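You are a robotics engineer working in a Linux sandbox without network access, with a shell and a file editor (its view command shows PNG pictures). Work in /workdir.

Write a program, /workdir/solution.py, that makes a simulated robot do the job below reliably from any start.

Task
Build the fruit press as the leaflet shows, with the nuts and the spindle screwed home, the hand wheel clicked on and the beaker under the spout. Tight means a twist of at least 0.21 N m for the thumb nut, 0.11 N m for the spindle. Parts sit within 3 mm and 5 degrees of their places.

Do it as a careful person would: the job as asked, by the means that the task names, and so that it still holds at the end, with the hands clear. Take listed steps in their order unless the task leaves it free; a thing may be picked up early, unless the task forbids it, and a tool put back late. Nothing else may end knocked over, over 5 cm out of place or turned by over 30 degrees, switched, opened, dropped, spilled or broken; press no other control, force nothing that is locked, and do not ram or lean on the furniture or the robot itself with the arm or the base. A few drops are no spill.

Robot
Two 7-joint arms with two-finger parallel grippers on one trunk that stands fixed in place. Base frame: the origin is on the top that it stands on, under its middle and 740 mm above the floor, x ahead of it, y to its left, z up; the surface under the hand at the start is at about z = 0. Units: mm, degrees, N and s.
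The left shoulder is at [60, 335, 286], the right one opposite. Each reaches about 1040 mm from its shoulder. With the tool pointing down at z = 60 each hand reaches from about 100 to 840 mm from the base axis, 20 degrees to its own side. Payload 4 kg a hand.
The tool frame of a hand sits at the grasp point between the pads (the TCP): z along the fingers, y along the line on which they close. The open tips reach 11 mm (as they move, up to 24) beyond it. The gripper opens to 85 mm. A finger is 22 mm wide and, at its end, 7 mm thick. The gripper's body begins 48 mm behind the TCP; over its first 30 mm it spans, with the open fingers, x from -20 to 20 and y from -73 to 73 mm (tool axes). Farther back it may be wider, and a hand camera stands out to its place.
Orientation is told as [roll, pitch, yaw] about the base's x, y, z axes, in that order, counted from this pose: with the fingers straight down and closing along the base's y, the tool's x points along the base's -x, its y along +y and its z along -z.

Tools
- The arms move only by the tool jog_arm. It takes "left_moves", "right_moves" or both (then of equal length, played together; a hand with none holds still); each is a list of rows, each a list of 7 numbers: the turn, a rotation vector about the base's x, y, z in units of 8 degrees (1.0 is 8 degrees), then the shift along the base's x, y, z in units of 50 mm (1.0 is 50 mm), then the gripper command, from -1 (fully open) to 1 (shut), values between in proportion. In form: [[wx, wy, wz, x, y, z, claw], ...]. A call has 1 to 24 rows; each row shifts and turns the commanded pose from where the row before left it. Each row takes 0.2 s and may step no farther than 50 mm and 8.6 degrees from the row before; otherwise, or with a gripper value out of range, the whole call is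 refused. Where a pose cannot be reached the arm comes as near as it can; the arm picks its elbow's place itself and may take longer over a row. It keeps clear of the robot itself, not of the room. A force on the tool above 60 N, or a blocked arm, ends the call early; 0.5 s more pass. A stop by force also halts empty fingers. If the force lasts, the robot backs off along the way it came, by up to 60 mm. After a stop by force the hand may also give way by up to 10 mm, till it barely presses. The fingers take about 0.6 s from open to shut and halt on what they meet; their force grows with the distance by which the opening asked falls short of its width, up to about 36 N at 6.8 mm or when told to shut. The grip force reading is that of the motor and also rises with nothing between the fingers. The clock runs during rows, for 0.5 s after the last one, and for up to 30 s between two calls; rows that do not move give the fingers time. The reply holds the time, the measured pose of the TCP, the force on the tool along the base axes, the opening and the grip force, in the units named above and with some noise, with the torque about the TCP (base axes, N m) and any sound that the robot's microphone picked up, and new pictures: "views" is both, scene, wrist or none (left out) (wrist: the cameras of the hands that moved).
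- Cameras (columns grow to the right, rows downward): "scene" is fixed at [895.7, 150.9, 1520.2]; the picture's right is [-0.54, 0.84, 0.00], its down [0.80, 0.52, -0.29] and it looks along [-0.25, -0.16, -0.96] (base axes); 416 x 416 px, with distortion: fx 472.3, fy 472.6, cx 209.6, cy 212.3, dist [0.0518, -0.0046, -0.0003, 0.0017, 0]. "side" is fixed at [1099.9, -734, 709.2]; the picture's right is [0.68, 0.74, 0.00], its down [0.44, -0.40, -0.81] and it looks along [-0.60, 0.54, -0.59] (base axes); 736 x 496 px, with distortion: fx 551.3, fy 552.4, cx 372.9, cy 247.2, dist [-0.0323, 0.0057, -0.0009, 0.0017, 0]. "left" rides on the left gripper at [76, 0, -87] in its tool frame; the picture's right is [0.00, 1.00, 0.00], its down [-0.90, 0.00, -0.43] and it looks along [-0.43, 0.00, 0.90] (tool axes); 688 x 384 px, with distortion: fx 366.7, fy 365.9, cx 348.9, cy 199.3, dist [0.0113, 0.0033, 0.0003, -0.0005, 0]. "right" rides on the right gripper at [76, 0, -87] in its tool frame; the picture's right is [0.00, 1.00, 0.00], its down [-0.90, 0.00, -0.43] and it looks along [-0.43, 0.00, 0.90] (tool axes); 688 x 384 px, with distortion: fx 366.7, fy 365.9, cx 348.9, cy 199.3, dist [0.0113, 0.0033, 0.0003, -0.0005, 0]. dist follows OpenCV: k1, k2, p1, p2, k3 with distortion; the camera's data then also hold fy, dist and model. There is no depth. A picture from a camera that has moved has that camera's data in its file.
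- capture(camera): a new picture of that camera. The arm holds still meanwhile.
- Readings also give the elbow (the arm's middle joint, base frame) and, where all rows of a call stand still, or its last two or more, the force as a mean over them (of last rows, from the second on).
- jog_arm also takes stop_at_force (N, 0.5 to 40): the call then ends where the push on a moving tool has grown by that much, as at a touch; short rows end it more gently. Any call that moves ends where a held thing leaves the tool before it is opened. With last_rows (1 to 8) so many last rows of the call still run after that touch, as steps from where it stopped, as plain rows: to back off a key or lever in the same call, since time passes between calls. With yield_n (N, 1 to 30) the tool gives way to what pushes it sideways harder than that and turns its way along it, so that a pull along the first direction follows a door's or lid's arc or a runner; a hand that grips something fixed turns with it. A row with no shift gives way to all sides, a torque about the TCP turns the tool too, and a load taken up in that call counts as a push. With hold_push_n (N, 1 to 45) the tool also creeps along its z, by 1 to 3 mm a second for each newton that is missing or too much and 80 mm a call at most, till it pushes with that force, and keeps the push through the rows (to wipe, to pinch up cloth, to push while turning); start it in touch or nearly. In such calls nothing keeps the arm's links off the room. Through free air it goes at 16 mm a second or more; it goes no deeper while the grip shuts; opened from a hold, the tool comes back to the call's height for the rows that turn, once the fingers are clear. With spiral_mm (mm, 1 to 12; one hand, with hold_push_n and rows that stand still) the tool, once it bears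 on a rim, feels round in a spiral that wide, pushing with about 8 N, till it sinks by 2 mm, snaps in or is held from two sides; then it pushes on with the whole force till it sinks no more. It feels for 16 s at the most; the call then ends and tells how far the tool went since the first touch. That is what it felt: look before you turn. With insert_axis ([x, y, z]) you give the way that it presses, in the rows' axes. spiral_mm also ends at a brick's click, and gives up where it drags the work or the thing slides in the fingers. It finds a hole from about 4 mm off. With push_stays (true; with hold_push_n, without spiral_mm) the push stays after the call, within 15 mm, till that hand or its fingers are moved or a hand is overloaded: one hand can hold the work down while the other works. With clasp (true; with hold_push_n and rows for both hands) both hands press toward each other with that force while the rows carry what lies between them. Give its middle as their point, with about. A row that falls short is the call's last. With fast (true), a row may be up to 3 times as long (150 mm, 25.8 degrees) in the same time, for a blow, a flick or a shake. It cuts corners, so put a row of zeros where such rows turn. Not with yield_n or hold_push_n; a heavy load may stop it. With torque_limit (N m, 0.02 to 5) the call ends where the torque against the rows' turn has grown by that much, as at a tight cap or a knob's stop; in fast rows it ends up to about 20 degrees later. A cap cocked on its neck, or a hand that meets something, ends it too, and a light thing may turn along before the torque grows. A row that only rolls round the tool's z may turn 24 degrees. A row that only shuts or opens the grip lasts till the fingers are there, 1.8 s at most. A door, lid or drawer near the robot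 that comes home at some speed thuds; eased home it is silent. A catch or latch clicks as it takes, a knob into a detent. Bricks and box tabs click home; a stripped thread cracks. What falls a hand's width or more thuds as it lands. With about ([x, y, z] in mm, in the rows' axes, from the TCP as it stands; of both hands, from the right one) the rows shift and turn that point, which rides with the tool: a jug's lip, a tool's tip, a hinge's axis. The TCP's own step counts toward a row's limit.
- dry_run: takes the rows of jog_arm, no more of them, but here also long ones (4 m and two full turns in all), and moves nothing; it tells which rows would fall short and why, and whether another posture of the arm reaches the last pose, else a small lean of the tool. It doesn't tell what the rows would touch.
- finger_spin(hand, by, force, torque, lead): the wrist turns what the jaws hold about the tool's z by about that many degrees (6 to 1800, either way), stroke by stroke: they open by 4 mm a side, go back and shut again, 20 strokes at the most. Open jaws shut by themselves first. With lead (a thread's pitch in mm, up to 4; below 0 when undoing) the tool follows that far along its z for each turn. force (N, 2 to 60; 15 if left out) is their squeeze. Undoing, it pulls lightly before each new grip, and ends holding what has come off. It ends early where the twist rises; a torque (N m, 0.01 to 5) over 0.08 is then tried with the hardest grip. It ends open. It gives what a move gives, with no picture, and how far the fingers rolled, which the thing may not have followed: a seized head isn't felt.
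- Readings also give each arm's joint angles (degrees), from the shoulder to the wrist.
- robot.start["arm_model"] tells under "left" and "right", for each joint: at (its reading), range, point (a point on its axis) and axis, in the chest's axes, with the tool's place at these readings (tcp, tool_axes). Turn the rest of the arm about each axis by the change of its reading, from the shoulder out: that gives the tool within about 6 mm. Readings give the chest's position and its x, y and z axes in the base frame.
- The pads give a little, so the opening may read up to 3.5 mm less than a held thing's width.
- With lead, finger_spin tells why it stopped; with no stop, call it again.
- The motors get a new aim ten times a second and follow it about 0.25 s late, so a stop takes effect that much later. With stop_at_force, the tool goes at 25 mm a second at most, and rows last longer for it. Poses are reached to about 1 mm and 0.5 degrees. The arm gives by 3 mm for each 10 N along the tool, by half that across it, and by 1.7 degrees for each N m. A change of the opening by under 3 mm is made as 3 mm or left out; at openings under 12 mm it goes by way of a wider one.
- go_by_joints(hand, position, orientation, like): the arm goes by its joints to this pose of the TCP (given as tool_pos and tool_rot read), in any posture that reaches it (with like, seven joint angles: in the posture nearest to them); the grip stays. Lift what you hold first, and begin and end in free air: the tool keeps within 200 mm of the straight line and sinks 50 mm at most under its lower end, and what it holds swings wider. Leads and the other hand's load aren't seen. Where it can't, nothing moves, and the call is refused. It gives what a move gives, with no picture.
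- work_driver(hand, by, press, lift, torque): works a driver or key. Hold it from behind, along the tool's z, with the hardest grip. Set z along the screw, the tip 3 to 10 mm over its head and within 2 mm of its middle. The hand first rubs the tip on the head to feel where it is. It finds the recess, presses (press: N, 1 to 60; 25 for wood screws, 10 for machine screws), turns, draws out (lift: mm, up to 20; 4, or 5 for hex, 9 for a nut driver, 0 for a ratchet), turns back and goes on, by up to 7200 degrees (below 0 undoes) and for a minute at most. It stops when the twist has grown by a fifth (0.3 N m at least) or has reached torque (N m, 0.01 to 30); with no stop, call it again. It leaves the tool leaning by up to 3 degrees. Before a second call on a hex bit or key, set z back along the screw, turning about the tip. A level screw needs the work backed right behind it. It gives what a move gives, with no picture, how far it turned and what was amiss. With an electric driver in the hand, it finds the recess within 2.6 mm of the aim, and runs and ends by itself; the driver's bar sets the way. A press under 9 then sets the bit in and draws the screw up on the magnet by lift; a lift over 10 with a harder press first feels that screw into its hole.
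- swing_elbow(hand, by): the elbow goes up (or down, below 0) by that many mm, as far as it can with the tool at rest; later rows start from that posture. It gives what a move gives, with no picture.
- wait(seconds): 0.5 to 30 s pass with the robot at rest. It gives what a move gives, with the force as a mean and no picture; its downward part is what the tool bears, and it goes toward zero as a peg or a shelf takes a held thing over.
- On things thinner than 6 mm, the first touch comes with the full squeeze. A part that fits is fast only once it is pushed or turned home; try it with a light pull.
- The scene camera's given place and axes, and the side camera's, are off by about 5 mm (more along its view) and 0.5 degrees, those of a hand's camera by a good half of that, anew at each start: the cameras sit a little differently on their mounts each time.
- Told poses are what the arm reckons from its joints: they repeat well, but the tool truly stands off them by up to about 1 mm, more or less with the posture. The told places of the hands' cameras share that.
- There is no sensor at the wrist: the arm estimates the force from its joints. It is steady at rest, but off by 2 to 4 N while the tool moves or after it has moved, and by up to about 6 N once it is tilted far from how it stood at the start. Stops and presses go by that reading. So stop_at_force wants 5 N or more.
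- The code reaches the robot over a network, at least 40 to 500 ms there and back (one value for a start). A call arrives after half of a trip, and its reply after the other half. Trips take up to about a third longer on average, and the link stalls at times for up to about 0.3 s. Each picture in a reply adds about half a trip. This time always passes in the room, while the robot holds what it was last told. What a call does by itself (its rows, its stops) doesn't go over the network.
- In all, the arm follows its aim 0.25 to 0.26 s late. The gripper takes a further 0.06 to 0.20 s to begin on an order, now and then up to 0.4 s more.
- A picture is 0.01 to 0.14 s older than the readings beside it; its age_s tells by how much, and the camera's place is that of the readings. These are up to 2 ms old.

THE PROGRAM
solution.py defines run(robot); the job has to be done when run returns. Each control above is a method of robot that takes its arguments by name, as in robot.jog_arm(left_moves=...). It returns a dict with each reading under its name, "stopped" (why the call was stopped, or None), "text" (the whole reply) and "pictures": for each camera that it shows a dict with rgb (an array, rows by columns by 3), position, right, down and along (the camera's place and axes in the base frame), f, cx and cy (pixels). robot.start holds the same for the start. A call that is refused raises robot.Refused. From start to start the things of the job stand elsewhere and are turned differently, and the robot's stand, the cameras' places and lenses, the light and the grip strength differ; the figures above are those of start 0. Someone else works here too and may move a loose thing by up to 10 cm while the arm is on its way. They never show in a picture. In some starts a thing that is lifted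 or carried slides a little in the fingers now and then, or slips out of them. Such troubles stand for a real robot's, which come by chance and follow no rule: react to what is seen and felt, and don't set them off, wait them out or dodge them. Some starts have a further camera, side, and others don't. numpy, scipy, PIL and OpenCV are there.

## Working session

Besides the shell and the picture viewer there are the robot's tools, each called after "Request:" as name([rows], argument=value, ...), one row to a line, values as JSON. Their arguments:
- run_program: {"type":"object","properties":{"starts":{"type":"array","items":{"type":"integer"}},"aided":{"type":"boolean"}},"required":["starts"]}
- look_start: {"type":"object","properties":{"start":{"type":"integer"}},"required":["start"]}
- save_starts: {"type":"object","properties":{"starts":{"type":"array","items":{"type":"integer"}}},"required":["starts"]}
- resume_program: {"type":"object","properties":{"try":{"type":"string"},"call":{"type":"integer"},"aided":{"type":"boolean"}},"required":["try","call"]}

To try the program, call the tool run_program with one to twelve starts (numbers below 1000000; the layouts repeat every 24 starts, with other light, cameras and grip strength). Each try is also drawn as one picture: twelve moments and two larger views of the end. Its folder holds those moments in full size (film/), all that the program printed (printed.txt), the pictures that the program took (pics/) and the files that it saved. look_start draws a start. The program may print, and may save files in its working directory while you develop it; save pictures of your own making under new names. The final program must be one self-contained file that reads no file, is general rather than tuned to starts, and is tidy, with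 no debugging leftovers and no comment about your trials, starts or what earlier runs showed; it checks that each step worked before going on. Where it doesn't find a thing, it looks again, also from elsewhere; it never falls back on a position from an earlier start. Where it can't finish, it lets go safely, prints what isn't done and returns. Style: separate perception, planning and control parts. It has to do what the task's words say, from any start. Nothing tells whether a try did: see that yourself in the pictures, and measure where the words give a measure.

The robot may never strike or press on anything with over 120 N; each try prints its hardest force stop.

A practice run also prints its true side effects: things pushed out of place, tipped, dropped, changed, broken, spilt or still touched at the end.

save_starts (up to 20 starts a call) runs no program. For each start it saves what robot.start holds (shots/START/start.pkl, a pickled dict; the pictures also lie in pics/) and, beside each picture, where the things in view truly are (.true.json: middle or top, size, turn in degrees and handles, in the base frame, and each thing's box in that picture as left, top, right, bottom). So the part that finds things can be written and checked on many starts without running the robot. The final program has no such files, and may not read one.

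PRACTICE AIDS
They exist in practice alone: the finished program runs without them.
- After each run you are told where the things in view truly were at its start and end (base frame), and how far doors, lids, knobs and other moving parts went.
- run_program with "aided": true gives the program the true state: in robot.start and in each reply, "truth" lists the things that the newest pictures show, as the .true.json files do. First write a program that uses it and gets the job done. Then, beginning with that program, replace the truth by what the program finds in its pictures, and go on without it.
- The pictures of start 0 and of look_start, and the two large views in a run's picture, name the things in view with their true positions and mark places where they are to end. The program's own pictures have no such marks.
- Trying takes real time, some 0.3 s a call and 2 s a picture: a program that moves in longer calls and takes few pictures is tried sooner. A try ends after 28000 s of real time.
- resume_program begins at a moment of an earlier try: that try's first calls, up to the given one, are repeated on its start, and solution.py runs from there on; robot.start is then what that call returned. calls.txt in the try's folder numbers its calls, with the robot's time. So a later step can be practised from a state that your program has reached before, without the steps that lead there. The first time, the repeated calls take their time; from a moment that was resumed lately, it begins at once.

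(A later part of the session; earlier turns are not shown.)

```bash
cd /workdir/dev; cat src/30_perception*
```

```text
# ======================================================================================
# Perception: things are found by their colours and then placed exactly by their edges.
# ======================================================================================

class View:
    """A picture, freed of distortion, and the pose of its camera (x right, y down, z along)."""

    def __init__(self, picture, mount=None, hand=None):
        self.lens = np.array([[picture["f"], 0, picture["cx"]],
                              [0, picture.get("fy", picture["f"]), picture["cy"]], [0, 0, 1.0]])
        rgb = np.asarray(picture["rgb"], np.float32)
        size = rgb.shape[1], rgb.shape[0]
        distortion = np.array(picture.get("dist", np.zeros(5)), float)
        maps = cv2.initUndistortRectifyMap(self.lens, distortion, None, self.lens, size, cv2.CV_32FC1)
        self.rgb = cv2.remap(rgb, *maps, cv2.INTER_CUBIC, borderMode=cv2.BORDER_REPLICATE).clip(0, 255)
        axes = np.array([picture["right"], picture["down"], picture["along"]], float).T
        self.told = shift(*picture["position"])
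        self.told[:3, :3] = Rotation.from_matrix(axes).as_matrix()
        self.pose = self.told if mount is None else self.told @ mount
        self.doubt = 2.0 if mount is None else 0.0      # about the camera's height
        self.hand = hand

    def project(self, points):
        local = moved(inverse(self.pose), points)
        return (local / np.maximum(local[:, 2:], 1.0) @ self.lens.T)[:, :2]

    def rays(self, pixels):
        local = np.c_[pixels, np.ones(len(pixels))] @ inverse(self.lens).T
        return unit(local) @ self.pose[:3, :3].T

    def shows(self, points, border=3):
        pixels = self.project(points)
        ahead = (points - self.pose[:3, 3]) @ self.pose[:3, 2] > 20
        limit = np.array(self.rgb.shape[1::-1]) - 1 - border
        return ahead & (pixels >= border).all(1) & (pixels <= limit).all(1)

    def cast(self, things, pixels):
        """For each pixel: the distance to the first surface, its normal and its material."""
        origin, directions = self.pose[:3, 3], self.rays(pixels)
        depth = origin[2] / np.maximum(-directions[:, 2], 1e-3)
        normal = np.tile([0.0, 0.0, 1.0], (len(pixels), 1))
        material = np.full(len(pixels), "table", object)
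        for thing in list(things) + ([self.hand] if self.hand else []):
            eye, local = moved(inverse(thing.pose), origin), directions @ thing.pose[:3, :3]
            for solid in thing.shape.solids:
                toward = solid.middle - eye
                near = np.flatnonzero(toward @ toward - (local @ toward) ** 2 < solid.radius ** 2)
                if len(near) and solid.material != "camera":
                    distance, facing = solid.cast(eye, local[near])
                    first = distance < depth[near]
                    hit = near[first]
                    depth[hit], material[hit] = distance[first], solid.material
                    normal[hit] = facing[first] @ thing.pose[:3, :3].T
        return depth, normal, material


# How red, warm, rich in colour, dark and unlike the bluish table each material looks.
LOOKS = {"table": (0, 0, 0, 0, 0), "hand": (0, 0, 0, 0, 0), "steel": (0, 0, 0, 0, 0.6),
         "black": (0, 0, 0, 0.4, 0.6), "red": (1, 0, 0, 0, 0.6), "enamel": (1, 0, 0, 0, 0.6),
         "pale": (0, 1, 0, 0, 0.6), "paper": (0, 1, 0, 0, 0.6),
         "wood": (0, 1, 1, 0, 0.6), "brass": (0, 1, 1, 0, 0.6)}


def looks_of(materials):
    return np.array([LOOKS[material] for material in materials], float).reshape(-1, 5)


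def traits(rgb):
    """The looks of some colours."""
    red, green, blue = np.moveaxis(rgb + 6, -1, 0)
    rosy, sunny = (red - green) / (red + green), (green - blue) / (green + blue)
    redness = ramp(rosy - 0.45 * sunny, 0.06, 0.22)
    warmth, richness = ramp(rosy + sunny, -0.03, 0.12), ramp(sunny, 0.12, 0.45)
    return np.stack([redness, warmth * (1 - redness), richness * (1 - redness),
                     -np.log(red + green + blue), ramp(rosy, -0.09, 0.07)], -1)


def sample(image, pixels):
    pixels = pixels.astype(np.float32)
    return cv2.remap(image, pixels[..., 0], pixels[..., 1], cv2.INTER_LINEAR,
                     borderMode=cv2.BORDER_REPLICATE)


class Outline:
    """The edges of some things that a view should show, and the picture's edges across them."""

    STEP = 0.5

    def __init__(self, view, things, others, reach):
        self.view = view
        self._choose(things, list(things) + list(others))
        self.offsets = np.arange(-reach, reach + 0.1, self.STEP)
        self.peaks = self.fine = np.zeros((0, len(self.offsets)))
        if len(self.points):
            self._measure(reach)

    def _choose(self, things, scene):
        view = self.view
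        points = np.vstack([moved(t.pose, t.shape.edges[0]) for t in things])
        spans = np.vstack([t.shape.edges[1] @ t.pose[:3, :3].T * t.shape.edges[2][:, None] for t in things])
        inside = view.shows(points)
        points, spans = points[inside], spans[inside]
        pixels = view.project(points)
        run = view.project(points + spans) - pixels
        across = unit(run) @ [[0, 1], [-1, 0]]
        (depth_a, normal_a, side_a), (depth_b, normal_b, side_b) = (
            view.cast(scene, pixels + offset * across) for offset in (-0.03, 0.03))
        visible = np.abs(np.minimum(depth_a, depth_b) - norm(points - view.pose[:3, 3], axis=1)) < 1.5
        sharp = (np.abs(depth_a - depth_b) > 4) | ((normal_a * normal_b).sum(1) < 0.8)
        keep = np.flatnonzero(visible & ((side_a != side_b) | sharp & (side_a != "enamel")))
        for offset in (-3, 3):
            keep = keep[view.cast(scene, pixels[keep] + offset * across[keep])[2] != "hand"]
        self.points, self.pixels, self.across = points[keep], pixels[keep], across[keep]
        self.contrast = looks_of(side_b[keep]) - looks_of(side_a[keep])
        self.weights = np.minimum(norm(run[keep], axis=1) / 3, 1.5)
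        self.weights *= np.where(self.contrast.any(1), 1.0, 0.5)
        self.contrast[self.contrast[:, 1] == 0, 2] = 0      # in the shade, pale wood looks rich too

    def _measure(self, reach):
        offsets = np.arange(-reach - 2, reach + 2.1, self.STEP)
        line = self.pixels[:, None] + offsets[:, None] * self.across[:, None]
        along = (self.across @ [[0, 1], [-1, 0]])[:, None]
        colours = np.mean([sample(self.view.rgb, line + side * along) for side in (-1, 0, 1)], axis=0)
        slope = norm(colours[:, 5:-1] - colours[:, 1:-5], axis=2)
        before, here, after = slope[:, :-2], slope[:, 1:-1], slope[:, 2:]
        change = traits(colours[:, 8:]) - traits(colours[:, :-8])
        size = (self.contrast ** 2).sum(1)[:, None]
        agreement = np.einsum("nsk,nk->ns", change, self.contrast) / np.maximum(size, 1)
        agreement = np.where(size > 0, np.interp(agreement, [-0.1, 0.0, 0.3], [0.0, 0.25, 1.0]), 1.0)
        glare = ramp(np.maximum(colours[:, 8:, 1], colours[:, :-8, 1]), 235, 250)
        agreement = np.maximum(agreement, 0.8 * glare)
        self.peaks = np.where((here >= before) & (here > after), ramp(here, 7, 35) * agreement, 0.0)
        bend = np.minimum(before - 2 * here + after, -1e-6)
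        self.fine = self.offsets + self.STEP * np.clip((before - after) / (2 * bend), -0.5, 0.5)

    def rates(self, frame):
        """Pixels across each edge for each mm and degree that the things move in a frame."""
        camera = self.view.pose
        local = moved(inverse(camera), self.points)
        flat = self.across * np.diag(self.view.lens)[:2] / local[:, 2:]
        pull = np.c_[flat, -(flat * local[:, :2]).sum(1) / local[:, 2]] @ camera[:3, :3].T
        twist = np.radians(np.cross(self.points - frame[:3, 3], pull))
        return np.c_[pull @ frame[:3, :3], twist @ frame[:3, :3]]

    def score(self, shifts, blur):
        """How well the picture backs the edges under each column of shifts."""
        backing = self.peaks.copy()
        for lag in range(1, int(2.5 * blur / self.STEP) + 1):
            faded = self.peaks * np.exp(-0.5 * (lag * self.STEP / blur) ** 2)
            backing[:, lag:] = np.maximum(backing[:, lag:], faded[:, :-lag])
            backing[:, :-lag] = np.maximum(backing[:, :-lag], faded[:, lag:])
        backing[:, [0, -1]] = 0
        columns = np.clip((shifts - self.offsets[0]) / self.STEP + 0.5, 0, len(self.offsets) - 1)
        return self.weights @ np.take_along_axis(backing, columns.astype(int), axis=1)

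    def matches(self, shifts, blur):
        """Where the picture's edge lies across each edge, and how far that is to be trusted."""
        backing = self.peaks * np.exp(-0.5 * ((self.fine - shifts[:, None]) / blur) ** 2)
        best = np.arange(len(backing)), backing.argmax(1)
        return self.fine[best], backing[best] * self.weights


@dataclass
class Fit:
    motion: np.ndarray      # takes the expected poses to the found ones
    support: float          # the share of the expected edges that the pictures show
    extent: float           # how much edge was to be seen

    @property
    def weight(self):
        """How much more edge speaks for the fit than against it."""
        return (self.support - 0.4) * self.extent


def fit(views, things, others, frame, spread):
    """Moves things together, about a frame and within a spread of its six freedoms, onto their edges."""
    spread = np.array(spread, float)
    chance = np.random.default_rng(0)
    found = np.zeros(6)
    for scale in (1.0, 0.35, 0.0, 0.0):
        motion = frame @ nudge(found) @ inverse(frame)
        placed = carried(motion, things)
        sway = scale * (spread[:3].max() + np.radians(spread[3:].max()) * things[0].shape.radius)
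        outlines = []
        for view in views:
            pixels_per_mm = view.lens[0, 0] / norm(placed[0].middle - view.pose[:3, 3])
            outlines.append(Outline(view, placed, others, int(min(4 + 2.5 * sway * pixels_per_mm, 40))))
        extent = sum(outline.weights.sum() for outline in outlines)
        if extent < 3:
            return Fit(np.eye(4), 0.0, extent)
        rates = [outline.rates(motion @ frame) * spread for outline in outlines]
        prior = found / np.maximum(spread, 1e-9)
        step = np.zeros(6)
        for width, blur in [(1.0, 1.6), (0.4, 1.1), (0.15, 0.8)] if scale else []:
            scans = np.kron(np.eye(6)[spread > 0], np.linspace(-2.5, 2.5, 101)[:, None])
            trials = step + np.vstack([chance.normal(size=(1200, 6)) * width * 1.2, scans]) * scale
            merit = sum(o.score(r @ trials.T, blur) for o, r in zip(outlines, rates)) / extent
            step = trials[np.argmax(merit - 0.005 * ((prior + trials) ** 2).sum(1))]
        for blur in (1.2, 1.0, 0.8, 0.8):
            normal, pull, backing = np.eye(6), -prior, 0.0
            for outline, rate in zip(outlines, rates):
                offsets, trust = outline.matches(rate @ step, blur)
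                normal = normal + rate.T @ (rate * trust[:, None])
                pull = pull + rate.T @ (offsets * trust)
                backing += trust.sum()
            step = np.linalg.solve(normal, pull)
        found = found + step * spread
    return Fit(frame @ nudge(found) @ inverse(frame), backing / extent, extent)


def colour_of(material):
    """The trait that tells a material from the table, or None."""
    return next((trait for trait in (0, 1, 3) if LOOKS[material][trait]), None)


class Evidence:
    """What a view shows outside the known things: traits of colour, and edges by their direction."""

    DIRECTIONS = 8

    def __init__(self, view, known):
        self.view = view
        height, width = view.rgb.shape[:2]
        grid = np.stack(np.meshgrid(np.arange(2, width, 4), np.arange(2, height, 4)), -1)
        free = (view.cast(known, grid.reshape(-1, 2))[2] == "table").reshape(grid.shape[:2])
        free = cv2.resize(cv2.erode(free.astype(np.uint8), np.ones((2, 2))), (width, height))
        smooth = cv2.GaussianBlur(view.rgb, (0, 0), 0.8)
        seen = traits(smooth)
        dark = seen[..., 3] - np.percentile(seen[..., 3], 30)
        seen[..., 3] = ramp(dark, 0.15, 0.9) * (1 - seen[..., [0, 2]].max(2))
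        self.layers = [seen[..., trait] * free for trait in range(4)]
        right, down = (cv2.Sobel(smooth, -1, *order) / 8 for order in ((1, 0), (0, 1)))
        for angle in np.arange(self.DIRECTIONS) * np.pi / self.DIRECTIONS:
            x, y = unit(view.pose[:2, :2].T @ [np.cos(angle), np.sin(angle)]).astype(np.float32)
            slope = norm(x * right + y * down, axis=2) - norm(y * right - x * down, axis=2)
            self.layers.append(cv2.dilate(ramp(slope, 4, 20), np.ones((2, 2))) * free)

    def plan(self, layer, height, origin, cell, size):
        """A layer as a map of the level plane at some height."""
        plane = np.array([[cell, 0, origin[0]], [0, cell, origin[1]], [0, 0, height], [0, 0, 1]])
        camera = self.view.lens @ inverse(self.view.pose)[:3]
        return cv2.warpPerspective(self.layers[layer].astype(np.float32), camera @ plane, size,
                                   flags=cv2.INTER_LINEAR | cv2.WARP_INVERSE_MAP)


def colour_probes(things, chance):
    """The trait of the things' main colour, points on them that have it, and points beside them."""
    trait = colour_of(things[0].shape.solids[0].material)
    skin = np.vstack([thing.skin for thing in things])
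    cover = [moved(thing.pose, solid.skin(4.0)) for thing in things for solid in thing.shape.solids
             if colour_of(solid.material) != trait]
    if cover and trait is not None:
        cover = np.vstack(cover)
        gap, nearest = cKDTree(cover[:, :2]).query(skin[:, :2])
        skin = skin[(gap > 3) | (cover[nearest, 2] < skin[:, 2] - 5)]
    angles = chance.uniform(0, 2 * np.pi, len(skin))
    beside = skin + 9 * np.c_[np.cos(angles), np.sin(angles), np.zeros(len(skin))]
    beside = beside[cKDTree(skin[:, :2]).query(beside[:, :2])[0] > 5]
    return trait, chance.choice(skin, 80), chance.choice(beside, 40)


def edge_probes(things, chance):
    """Points on the edges that the things show from above, and the bearings across them."""
    above = View({"rgb": np.zeros((400, 400, 3)), "position": [*things[0].middle[:2], 3000], "f": 3000,
                  "cx": 200, "cy": 200, "right": [1, 0, 0], "down": [0, -1, 0], "along": [0, 0, -1]})
    outline = Outline(above, things, [], 1)
    chosen = chance.choice(len(outline.points), 100, p=outline.weights / outline.weights.sum())
    return outline.points[chosen], -bearing(outline.across[chosen].T)


def sweep(evidence, things, area, period, count):
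    """The likeliest motions that shift and turn some things together within an area (x0, x1, y0, y1)."""
    cell = 2.5
    chance = np.random.default_rng(0)
    middle = things[0].middle[:2]
    trait, inside, beside = colour_probes(things, chance)
    edges, bearings = edge_probes(things, chance)
    points = np.vstack([inside, beside, edges]) - [*middle, 0]
< truncated lines 279-445 >
...an(1) / len(self.clues)
        return merit

    def poses(self, shape, count, rest=None):
        """The likeliest poses of a shape, lying anyhow or in one way on the table, each with its merit."""
        chance = np.random.default_rng(0)
        skin = chance.choice(shape.skin, 150)
        normals, skin = shape.normals(skin), skin - shape.middle
        free = rest is None
        tries, kept, rounds = (100000, 300, 250) if free else (10000, 40, 80)

        def turned(rotations, vectors):
            return vectors @ rotations.as_matrix().transpose(0, 2, 1)

        def merit(rotations, places):
            return self.merit(turned(rotations, skin) + places[:, None], turned(rotations, normals))

        def spins(angles):
            return Rotation.from_rotvec(angles * [0, 0, 1])

        weights = np.maximum(self.likeness - 0.1, 1e-3) ** 2 * (self.room > 0) * (self.room < 40)
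        rotations = (Rotation.random(tries, chance) if free else
                     spins(chance.uniform(0, 2 * np.pi, (tries, 1))) * Rotation.from_matrix(rest[:3, :3]))
        places = (chance.choice(self.cells, tries, p=weights / weights.sum())
                  - rotations.apply(chance.choice(skin, tries)))
        if not free:
            places[:, 2] = moved(rest, shape.middle)[2]
        points = turned(rotations, skin[:30]) + places[:, None]
        best = scattered(self.likeness[self.index(points)].mean(1) - self.unrest(points), places, kept // 4)[:kept]
        rotations, places = rotations[best], places[best]
        merits, levers = merit(rotations, places), (shape.size.sum() - shape.size) / 2.5
        for stride in np.geomspace(6, 0.7, rounds):
            twists, shifts = chance.normal(size=(2, kept, 3)) * stride
            trial = (rotations * Rotation.from_rotvec(twists / levers) if free else spins(twists / shape.radius) * rotations,
                     places + shifts * [0.5, 0.5, 0.5 * free])
            gained = merit(*trial)
            better = gained > merits
            merits[better], places[better] = gained[better], trial[1][better]
            rotations = Rotation.from_quat(np.where(better[:, None], trial[0].as_quat(), rotations.as_quat()))
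        poses = []
        for index in scattered(merits, places, kept // 8):
            pose = shift(*places[index]) @ turn(*rotations[index].as_rotvec(degrees=True)) @ shift(*-shape.middle)
            if len(poses) < count and all(shape.unlike(pose, other) > 3.5 for _, other in poses):
                poses.append((merits[index], pose))
        return poses


def free_fit(views, part, known, reach):
    """Fits a part in all its freedoms, within a few times `reach` of where it is thought to be."""
    sways = np.minimum(np.degrees(2.5 * reach / (part.shape.size.sum() - part.shape.size)), 3 * reach)
    sways[2] *= bool(KINDS[part.name].period)
    return fit(views, [part], known, part.pose @ shift(*part.shape.middle), (reach, reach, reach, *sways))


def hunt(views, part, colours, known, place, guesses):
    """The likeliest pose of a part that may lie anyhow round a place, and how much edge speaks for it."""
    shape, palette = part.shape, palette_of(colours)
    volume = Volume([Clues(view, palette, known) for view in views], known, place)
    chance_support = 0.25 if shape.solids[0].material == "steel" else 0.36

    def fitted(pose, reach):
        found = free_fit(views, part.at(pose), known, reach)
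        pose = found.motion @ pose
        return (found.support - volume.unrest(moved(pose, shape.skin)) - chance_support) * found.extent, pose

    poses = volume.poses(shape, 10)
    for tilt in KINDS[part.name].tilts:
        poses += volume.poses(shape, 3, shape.lying(tilt))
    top = max(merit for merit, _ in poses)
    starts = [pose for merit, pose in poses if merit >= min(0.3 * top, top)] + guesses
    _, pose = max((fitted(pose, 3) for pose in starts), key=lambda pair: pair[0])
    middle = shift(*moved(pose, shape.middle))
    starts = [shape.flipped(pose, axis) for axis in range(3)]
    starts += [middle @ turn(z=angle) @ inverse(middle) @ pose for angle in range(0, 360, 45 if shape.radius < 40 else 360)]
    return max((fitted(pose, 2) for pose in starts), key=lambda pair: pair[0])


def calibrate(views, thing, others):
    """How a hand's camera really sits on its mount, and the pose of the thing that the views show."""
    mount, pose = np.eye(4), thing.pose
    for spread in ((6, 6, 4, 0.4, 0.4, 2), (1, 1, 1, 0.3, 0.3, 0.5)):
        placed = thing.at(pose)
        frame = centre_frame(placed)
        sightings = []
        for view in views:
            view.pose = view.told @ mount
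            found = fit([view], [placed], others, frame, spread)
            if found.support > 0.4:
                sightings.append((view.told, inverse(view.pose) @ found.motion @ frame))
        if len(sightings) < 3:
            return None

        def placing(values):
            return frame @ nudge([values[6], values[7], 0, 0, 0, values[8]])

        def misfit(values):
            errors = [values[:6] / [3, 3, 3, 0.3, 0.3, 0.3], values[6:] / 20]
            for told, seen in sightings:
                offset, rotation = step_between(placing(values), told @ nudge(values[:6]) @ seen)
                errors += [offset / [0.35, 0.35, 0.7], rotation / [0.25, 0.25, 0.15]]
            return np.concatenate(errors)

        values = least_squares(misfit, np.zeros(9), loss="soft_l1", f_scale=2.0).x
        mount, pose = nudge(values[:6]), placing(values) @ inverse(frame) @ pose
    for view in views:
        view.pose = view.told @ mount
    return mount, pose


class Scene:
    """What is known of the things on the table."""

    ON_TABLE = "base", "rack", "beam", "black hoop", "brass hoop", "plunger", "block", "beaker", "wheel", "nut", "nut"

    def __init__(self):
        self.things = [Thing(name, KINDS[name].shape, np.eye(4), lost=True) for name in self.ON_TABLE]
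        self.things += [Thing(seat.name, KINDS[seat.name].shape, seat.pose, self.named(host), seat.hover)
                        for host, seats in HOLDERS.items() for seat in seats]
        self.base = self.named("base")
        self.fixtures = []
        self.colours = defaultdict(list)    # in which each kind of part has lately been seen
        self.ground = []                    # points at which things have stood, and so of the table

    def named(self, name):
        return next(thing for thing in self.things if thing.name == name)

    def lost_standing(self):
        """The lost things that can stand on the table by themselves."""
        return [thing for thing in self.things if thing.lost and thing.name in self.ON_TABLE]

    def known(self, *without):
        return [thing for thing in self.things + self.fixtures
                if not thing.lost and not (thing.host and thing.host.lost) and thing not in without]

    def group(self, thing):
        """A thing and all that stands in it."""
        return [thing] + [rider for rider in self.things if rider.host is thing]

    def parts(self, *without):
        return [thing for thing in self.known(*self.fixtures, *without) if KINDS[thing.name].grasps]

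    def open_steps(self):
        done = [thing.built for thing in self.things]
        return [seat for seat in STEPS if seat not in done]

    def holder_seats(self, part):
        return [(self.named(name), seat) for name, seats in HOLDERS.items() for seat in seats if seat.name == part.name]

    def touches_press(self, part):
        return any(thing.distance(part.skin).min() < 6 for thing in self.group(self.base) if thing is not part)

    def missing(self):
        """A lost thing that has not been looked for yet, or one without which the next step cannot be done."""
        name = self.open_steps()[0].name
        spares = [thing for thing in self.things if thing.name == name and not thing.built]
        needed = [self.base] + ([] if set(spares) & set(self.known()) else [part.host or part for part in spares])
        return next((thing for thing in self.things if thing.lost and not thing.sought),
                    next((thing for thing in needed if thing.lost), None))

    def lose(self, thing):
        thing.host, thing.lift, thing.built, thing.lost, thing.sought = None, 30.0, None, True, False

    def shove(self, thing, motion):
        for member in self.group(thing):
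            member.pose = motion @ member.pose

    def period(self, thing):
        return 360 if thing.fallen else KINDS[thing.name].period

    def note_colours(self, view, things):
        for part in {thing.name: thing for thing in things if KINDS[thing.name].grasps}.values():
            colours = colours_of(view, part, self.known(part))
            if len(colours) > 10:
                self.colours[part.name] = self.colours[part.name][-7:] + [colours]

    def track(self, view, thing, sway):
        """Places a thing on the table anew if the view shows it about where it was. Returns whether it does."""
        group = self.group(thing)
        slender = int(thing.shape.size[1] / thing.shape.size[0] / 3) * (not thing.fallen)
        starts = [thing.pose @ shift(y=35 * step) @ inverse(thing.pose) for step in range(-slender, slender + 1)]
        fits = [slide_fit(view, carried(start, group), self.known(*group), sway, self.period(thing))
                for start in starts]
        found, start = max(zip(fits, starts), key=lambda pair: pair[0].weight)
        if found.support < {"steel": 0.25, "enamel": 0.33}.get(thing.shape.solids[0].material, 0.42) or found.extent < 15:
            return False
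        self.shove(thing, found.motion @ start)
        self.note_colours(view, [thing])
        return True

    def refine(self, view, part, frame, spread, need):
        """Places one part anew, in all six freedoms. Returns whether the view shows it."""
        found = fit([view], [part], self.known(part), frame, spread)
        if found.support < need:
            return False
        part.pose = found.motion @ part.pose
        self.note_colours(view, [part])
        return True

    def face(self, views, thing):
        """Gives a thing that looks much the same from both ends a half turn, if the views speak for it."""
        group = self.group(thing)
        half_turn = thing.pose @ turn(z=180) @ inverse(thing.pose)
        both = [[slide_fit(view, carried(start, group), self.known(*group), 4, 360) for view in views]
                for start in (np.eye(4), half_turn)]
        ahead, behind = (sum(found.weight for found in fits) for fits in both)
        if behind > ahead:
            self.shove(thing, max(both[1], key=lambda found: found.weight).motion @ half_turn)

    def find(self, views, thing):
        """Looks all over the table for a lost thing that stands on it."""
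        x, y = self.base.middle[:2]
        area = (150, 900, -700, 700) if self.base.lost else (x - 540, x + 540, y - 540, y + 540)
        upright = inverse(thing.pose)
        merit, motion = search(views, carried(upright, self.group(thing)), self.known(), area, KINDS[thing.name].period)
        print("find", thing.name, round(merit, 2), None if motion is None else motion[:2, 3].round())
        if merit > 0.5:
            self.shove(thing, motion @ upright)
            thing.lost = False
            if self.period(thing) == 360:
                self.face(views, thing)
            self.ground += list(moved(thing.pose, thing.shape.corners)[:, :2])
            for view in views * (thing is not self.base):
                self.note_colours(view, self.group(thing))

    def find_leaflet(self, views):
        """Looks for the leaflet, which stands somewhere behind the press."""
        x, y, _ = moved(self.base.pose, [-190, -200, 0])
        leaflet = Thing("leaflet", LEAFLET, turn(z=heading(self.base.pose) - 35))
        merit, motion = search(views, [leaflet], [self.base], (x - 350, x + 350, y - 350, y + 350), 70)
        print("find leaflet", round(merit, 2), None if motion is None else (inverse(self.base.pose) @ motion)[:2, 3].round())
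        if merit > 0.45:
            self.fixtures = carried(motion, [leaflet])

    def hunt(self, views, part, place):
        """Looks round a place for a lost thing; a part that has been seen before may lie anyhow."""
        if not self.colours[part.name]:
            self.find(views, part)
            return
        steps = [seat for seat in self.open_steps() if seat.name == part.name == self.open_steps()[0].name]
        seats = [(self.base, seat) for seat in steps] + self.holder_seats(part)
        guesses = [part.pose] + [host.pose @ seat.pose for host, seat in seats]
        guesses = [pose for pose in guesses if norm(pose[:2, 3] - place[:2]) < 120]
        merit, pose = hunt(views, part, np.vstack(self.colours[part.name]), self.known(), place, guesses)
        print("hunt", part.name, round(merit), part.at(pose).middle.round(), round(part.at(pose).tilt))
        if merit < 12:
            return
        kind = KINDS[part.name]
        part.pose, part.lost = part.shape.flipped(pose, 0) if kind.reversible and pose[2, 2] < 0 else pose, False
        if 0 in kind.tilts and abs(part.pose[2, 3]) < 3.5 and np.radians(part.tilt) * part.shape.radius < 3:
            part.pose = centre_frame(part) @ shift(z=-part.middle[2])
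        for seat in steps:
            home = self.base.pose @ seat.pose
            home = shift(z=np.clip(part.pose[2, 3] - home[2, 3], 0, seat.thread)) @ home
            if part.shape.unlike(part.pose, home) < 2.5:
                part.pose, part.host, part.lift = home, self.base, seat.hover
                part.built = None if seat.thread or seat.clicks else seat

    def check(self, views, *but):
        """Takes all things for lost that the views should show where they were, and do not. Returns them."""
        gone = []
        for thing in self.known(*self.fixtures, *but):
            group = self.group(thing)
            showing = [view for view in views if Outline(view, group, self.known(*group), 1).weights.sum() > 15
                       and view.shows(moved(thing.pose, thing.shape.corners)).all()]
            showing.sort(key=lambda view: norm(view.pose[:3, 3] - thing.middle))
            if showing and not thing.host and not any(self.track(view, thing, 4) for view in showing):
                self.lose(thing)
                gone.append(thing)
        return gone

    def check_staves(self, views, *but):
        """Takes the staves for lost that no longer stand in their slots, unless a hoop holds them. Returns them."""
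        gone = []
        for stave in self.known(*but):
            if stave.name == "stave" and stave.host and not self.named("black hoop").built:
                found = free_fit(views, stave, self.known(stave), 1)
                if found.extent > 80 and (found.support < 0.42 or STAVE.unlike(found.motion @ stave.pose, stave.pose) > 5):
                    self.lose(stave)
                    gone.append(stave)
        return gone
```

```bash
cd /workdir/dev; sed -n 272,450p src/30_perception.py
```

```text
    """The likeliest motions that shift and turn some things together within an area (x0, x1, y0, y1)."""
    cell = 2.5
    chance = np.random.default_rng(0)
    middle = things[0].middle[:2]
    trait, inside, beside = colour_probes(things, chance)
    edges, bearings = edge_probes(things, chance)
    points = np.vstack([inside, beside, edges]) - [*middle, 0]
    share = 0.0 if trait is None else 0.4
    weights = np.r_[np.full(len(inside), share / len(inside)), np.full(len(beside), -0.8 * share / len(beside)),
                    np.full(len(edges), (1 - share) / len(edges))].astype(np.float32)
    heights = np.round(points[:, 2] / 3) * 3
    radius = norm(points[:, :2], axis=1).max()
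    pad = int(radius / cell) + 2
    columns, rows = int((area[1] - area[0]) / cell), int((area[3] - area[2]) / cell)

    @lru_cache(maxsize=None)
    def plan(layer, height):
        origin = area[0] - pad * cell, area[2] - pad * cell
        return evidence.plan(layer, height, origin, cell, (columns + 2 * pad, rows + 2 * pad))

    best, best_angle = np.zeros((rows, columns), np.float32), np.zeros((rows, columns))
    for angle in np.arange(0, period, np.degrees(6 / radius)) if period else [0]:
        total = np.zeros_like(best)
        corners = np.round(spun(points[:, :2], angle) / cell).astype(int) + pad
        directions = np.round((bearings + angle) / 180 * evidence.DIRECTIONS) % evidence.DIRECTIONS
        layers = np.r_[np.full(len(inside) + len(beside), trait or 0), 4 + directions].astype(int)
        for (column, row), layer, height, weight in zip(corners, layers, heights, weights):
            total += weight * plan(layer, height)[row:row + rows, column:column + columns]
        best_angle[total > best] = angle
        best = np.maximum(best, total)
    places = []
    while len(places) < count and best.max() > 0.15:
        row, column = np.unravel_index(best.argmax(), best.shape)
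        place = shift(area[0] + column * cell, area[2] + row * cell) @ turn(z=best_angle[row, column])
        places.append((float(best[row, column]), place @ shift(*-middle)))
        cv2.circle(best, (int(column), int(row)), int(max(15, radius / 4) / cell), 0, -1)
    return places


def centre_frame(thing):
    return shift(*thing.middle) @ turn(z=heading(thing.pose))


def slide_fit(view, things, others, sway, period):
    """Fits things that stand on the table, within a few times `sway` of where they are thought to be."""
    spin = min(np.degrees(2 * sway / things[0].shape.radius), 9) if period else 0
    found = fit([view], things, others, centre_frame(things[0]), (sway, sway, view.doubt, 0, 0, spin))
    found.motion[2, 3] = 0
    return found


def search(views, things, known, area, period):
    """The best match of things that stand together somewhere in an area: its merit and the motion there."""
    best = 0.0, None
    for view in views:
        for score, motion in sweep(Evidence(view, known), things, area, period, 3):
            if score < best[0] - 0.3:
                break
            found = slide_fit(view, carried(motion, things), known, 4, period)
            merit = (score + found.support) / 2
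            if merit > best[0]:
                best = merit, found.motion @ motion
    return best


TINTS = 48, 48, 24


def tint_of(colours):
    """The cell of each colour in a table of hues and brightnesses."""
    red, green, blue = np.moveaxis(colours + 8, -1, 0)
    shares = (ramp((red - green) / (red + green), -0.2, 0.6), ramp((green - blue) / (green + blue), -0.25, 0.8),
              ramp(np.log(red + green + blue), 3.5, 6.7))
    return np.ravel_multi_index([(share * (size - 1)).round().astype(int) for share, size in zip(shares, TINTS)], TINTS)


def colours_of(view, thing, others):
    """The colours in which a view shows a thing."""
    points = thing.skin[view.shows(thing.skin)]
    pixels = view.project(points)
    depth, normal, _ = view.cast([thing] + others, pixels)
    seen = (np.abs(depth - norm(points - view.pose[:3, 3], axis=1)) < 1) & ((normal * view.rays(pixels)).sum(1) < -0.3)
    return view.rgb[pixels[seen, 1].round().astype(int), pixels[seen, 0].round().astype(int)]


def palette_of(colours):
    """How common each tint is on a thing of some colours, in any shade and gloss."""
    chance = np.random.default_rng(0)
    colours = chance.choice(colours, 30000)
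    shade, gloss = np.exp(chance.normal(-0.15, 0.35, (len(colours), 1))), chance.exponential(11, (len(colours), 1))
    counts = np.bincount(tint_of(np.minimum(colours * shade + gloss, 255)), minlength=np.prod(TINTS))
    return gaussian_filter(counts.reshape(TINTS) / len(colours), (0.8, 0.8, 1.3), mode="nearest").ravel() + 2e-6


class Clues:
    """How much each pixel of a view, at half its size, looks like a stray part and unlike what should be there."""

    def __init__(self, view, palette, known):
        self.view = view
        self.colours = cv2.GaussianBlur(view.rgb, (0, 0), 0.7)[::2, ::2]
        size = self.colours.shape[:2]
        depth, _, material = view.cast(known, 2 * np.indices(size).reshape(2, -1).T[:, ::-1])
        self.depth, material = depth.reshape(size), material.reshape(size)
        self.table = self._table_top(material == "table")
        material[(material == "table") & ~self.table] = "floor"
        tints, self.odds = tint_of(self.colours), np.zeros(size)
        for name in set(material.ravel()):
            here = material == name
            self.odds[here] = np.log(palette[tints[here]] / palette_of(self.colours[here])[tints[here]])
        self.odds = np.clip(self.odds / 1.5, -1.2, 1)

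    def _table_top(self, free):
        """The table is the one large, light and convex thing."""
        light = self.colours[..., 2]
        top = cv2.erode((free & (light > 0.55 * np.percentile(light[free], 85))).astype(np.uint8), np.ones((5, 5)))
        _, labels, stats, _ = cv2.connectedComponentsWithStats(top)
        large = (top > 0) & (stats[labels, cv2.CC_STAT_AREA] > 0.1 * top.sum())
        outline = np.argwhere(large | ~free & (self.depth > 200))[:, ::-1]
        return cv2.dilate(cv2.fillConvexPoly(0 * top, cv2.convexHull(outline), 1), np.ones((5, 5))) > 0

    def at(self, points, layer):
        """A layer's values where the view shows some points, and whether it does show them."""
        local = moved(inverse(self.view.pose), points)
        pixels = (local / np.maximum(local[..., 2:], 1.0) @ self.view.lens[1::-1].T / 2 + 0.5).astype(int)
        index = np.ravel_multi_index(np.moveaxis(pixels, -1, 0), layer.shape, mode="clip")
        shown = ((pixels > 0) & (pixels < layer.shape)).all(-1)
        shown &= norm(local, axis=-1) < self.depth.ravel()[index] + 4
        return layer.ravel()[index] * shown, shown


def scattered(merits, places, crowd):
    """The indices of some places, best first, with at most a crowd of them from any one patch of the table."""
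    patches, order = Counter(), []
    for index in np.argsort(-merits)[:20000]:
        patch = tuple(places[index, :2] // 70)
        patches[patch] += 1
        if patches[patch] <= crowd:
            order.append(index)
    return order


class Volume:
    """The space round a place in which a stray part is sought."""

    CELL, SIZE = 4.0, (150, 150, 72)

    def __init__(self, clues, known, place):
        self.clues = clues
        self.origin = np.r_[place[:2] - self.CELL * np.array(self.SIZE[:2]) / 2, -8]
        self.cells = self.origin + self.CELL * np.indices(self.SIZE).reshape(3, -1).T
        feet = self.cells[::self.SIZE[2]] * [1, 1, 0]
        votes = sum(2 * on_top.astype(int) - shown for on_top, shown in (clue.at(feet, clue.table) for clue in clues))
        self.room = self.cells[:, 2] + 100 * np.repeat(votes < 0, self.SIZE[2])
        for thing in known:
            corners = moved(thing.pose, thing.shape.corners)
            near = ((self.cells > corners.min(0) - 12) & (self.cells < corners.max(0) + 12)).all(1)
            self.room[near] = np.minimum(self.room[near], thing.distance(self.cells[near]))
        self.likeness = np.mean([clue.at(self.cells, clue.odds)[0] for clue in clues], axis=0)

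    def index(self, points):
        cells = ((points - self.origin) / self.CELL).round().astype(int)
        return np.ravel_multi_index(np.moveaxis(cells, -1, 0), self.SIZE, mode="clip")

    def unrest(self, points):
        """How badly each set of points sinks into what is known, or floats above it."""
        room = self.room[self.index(points)]
        return 0.3 * np.maximum(-room - 1.5, 0).mean(-1) + 0.02 * np.maximum(room.min(-1) - 3, 0)

    def merit(self, points, normals):
        """How well each set of surface points covers the pixels that look like the part."""
        merit = -self.unrest(points)
        for clue in self.clues:
            facing = np.einsum("nki,ni->nk", normals, unit(clue.view.pose[:3, 3] - points[:, 0]))
            merit += 4 * (np.maximum(facing, 0) * clue.at(points, clue.odds)[0]).mean(1) / len(self.clues)
        return merit

    def poses(self, shape, count, rest=None):
        """The likeliest poses of a shape, lying anyhow or in one way on the table, each with its merit."""
        chance = np.random.default_rng(0)
```

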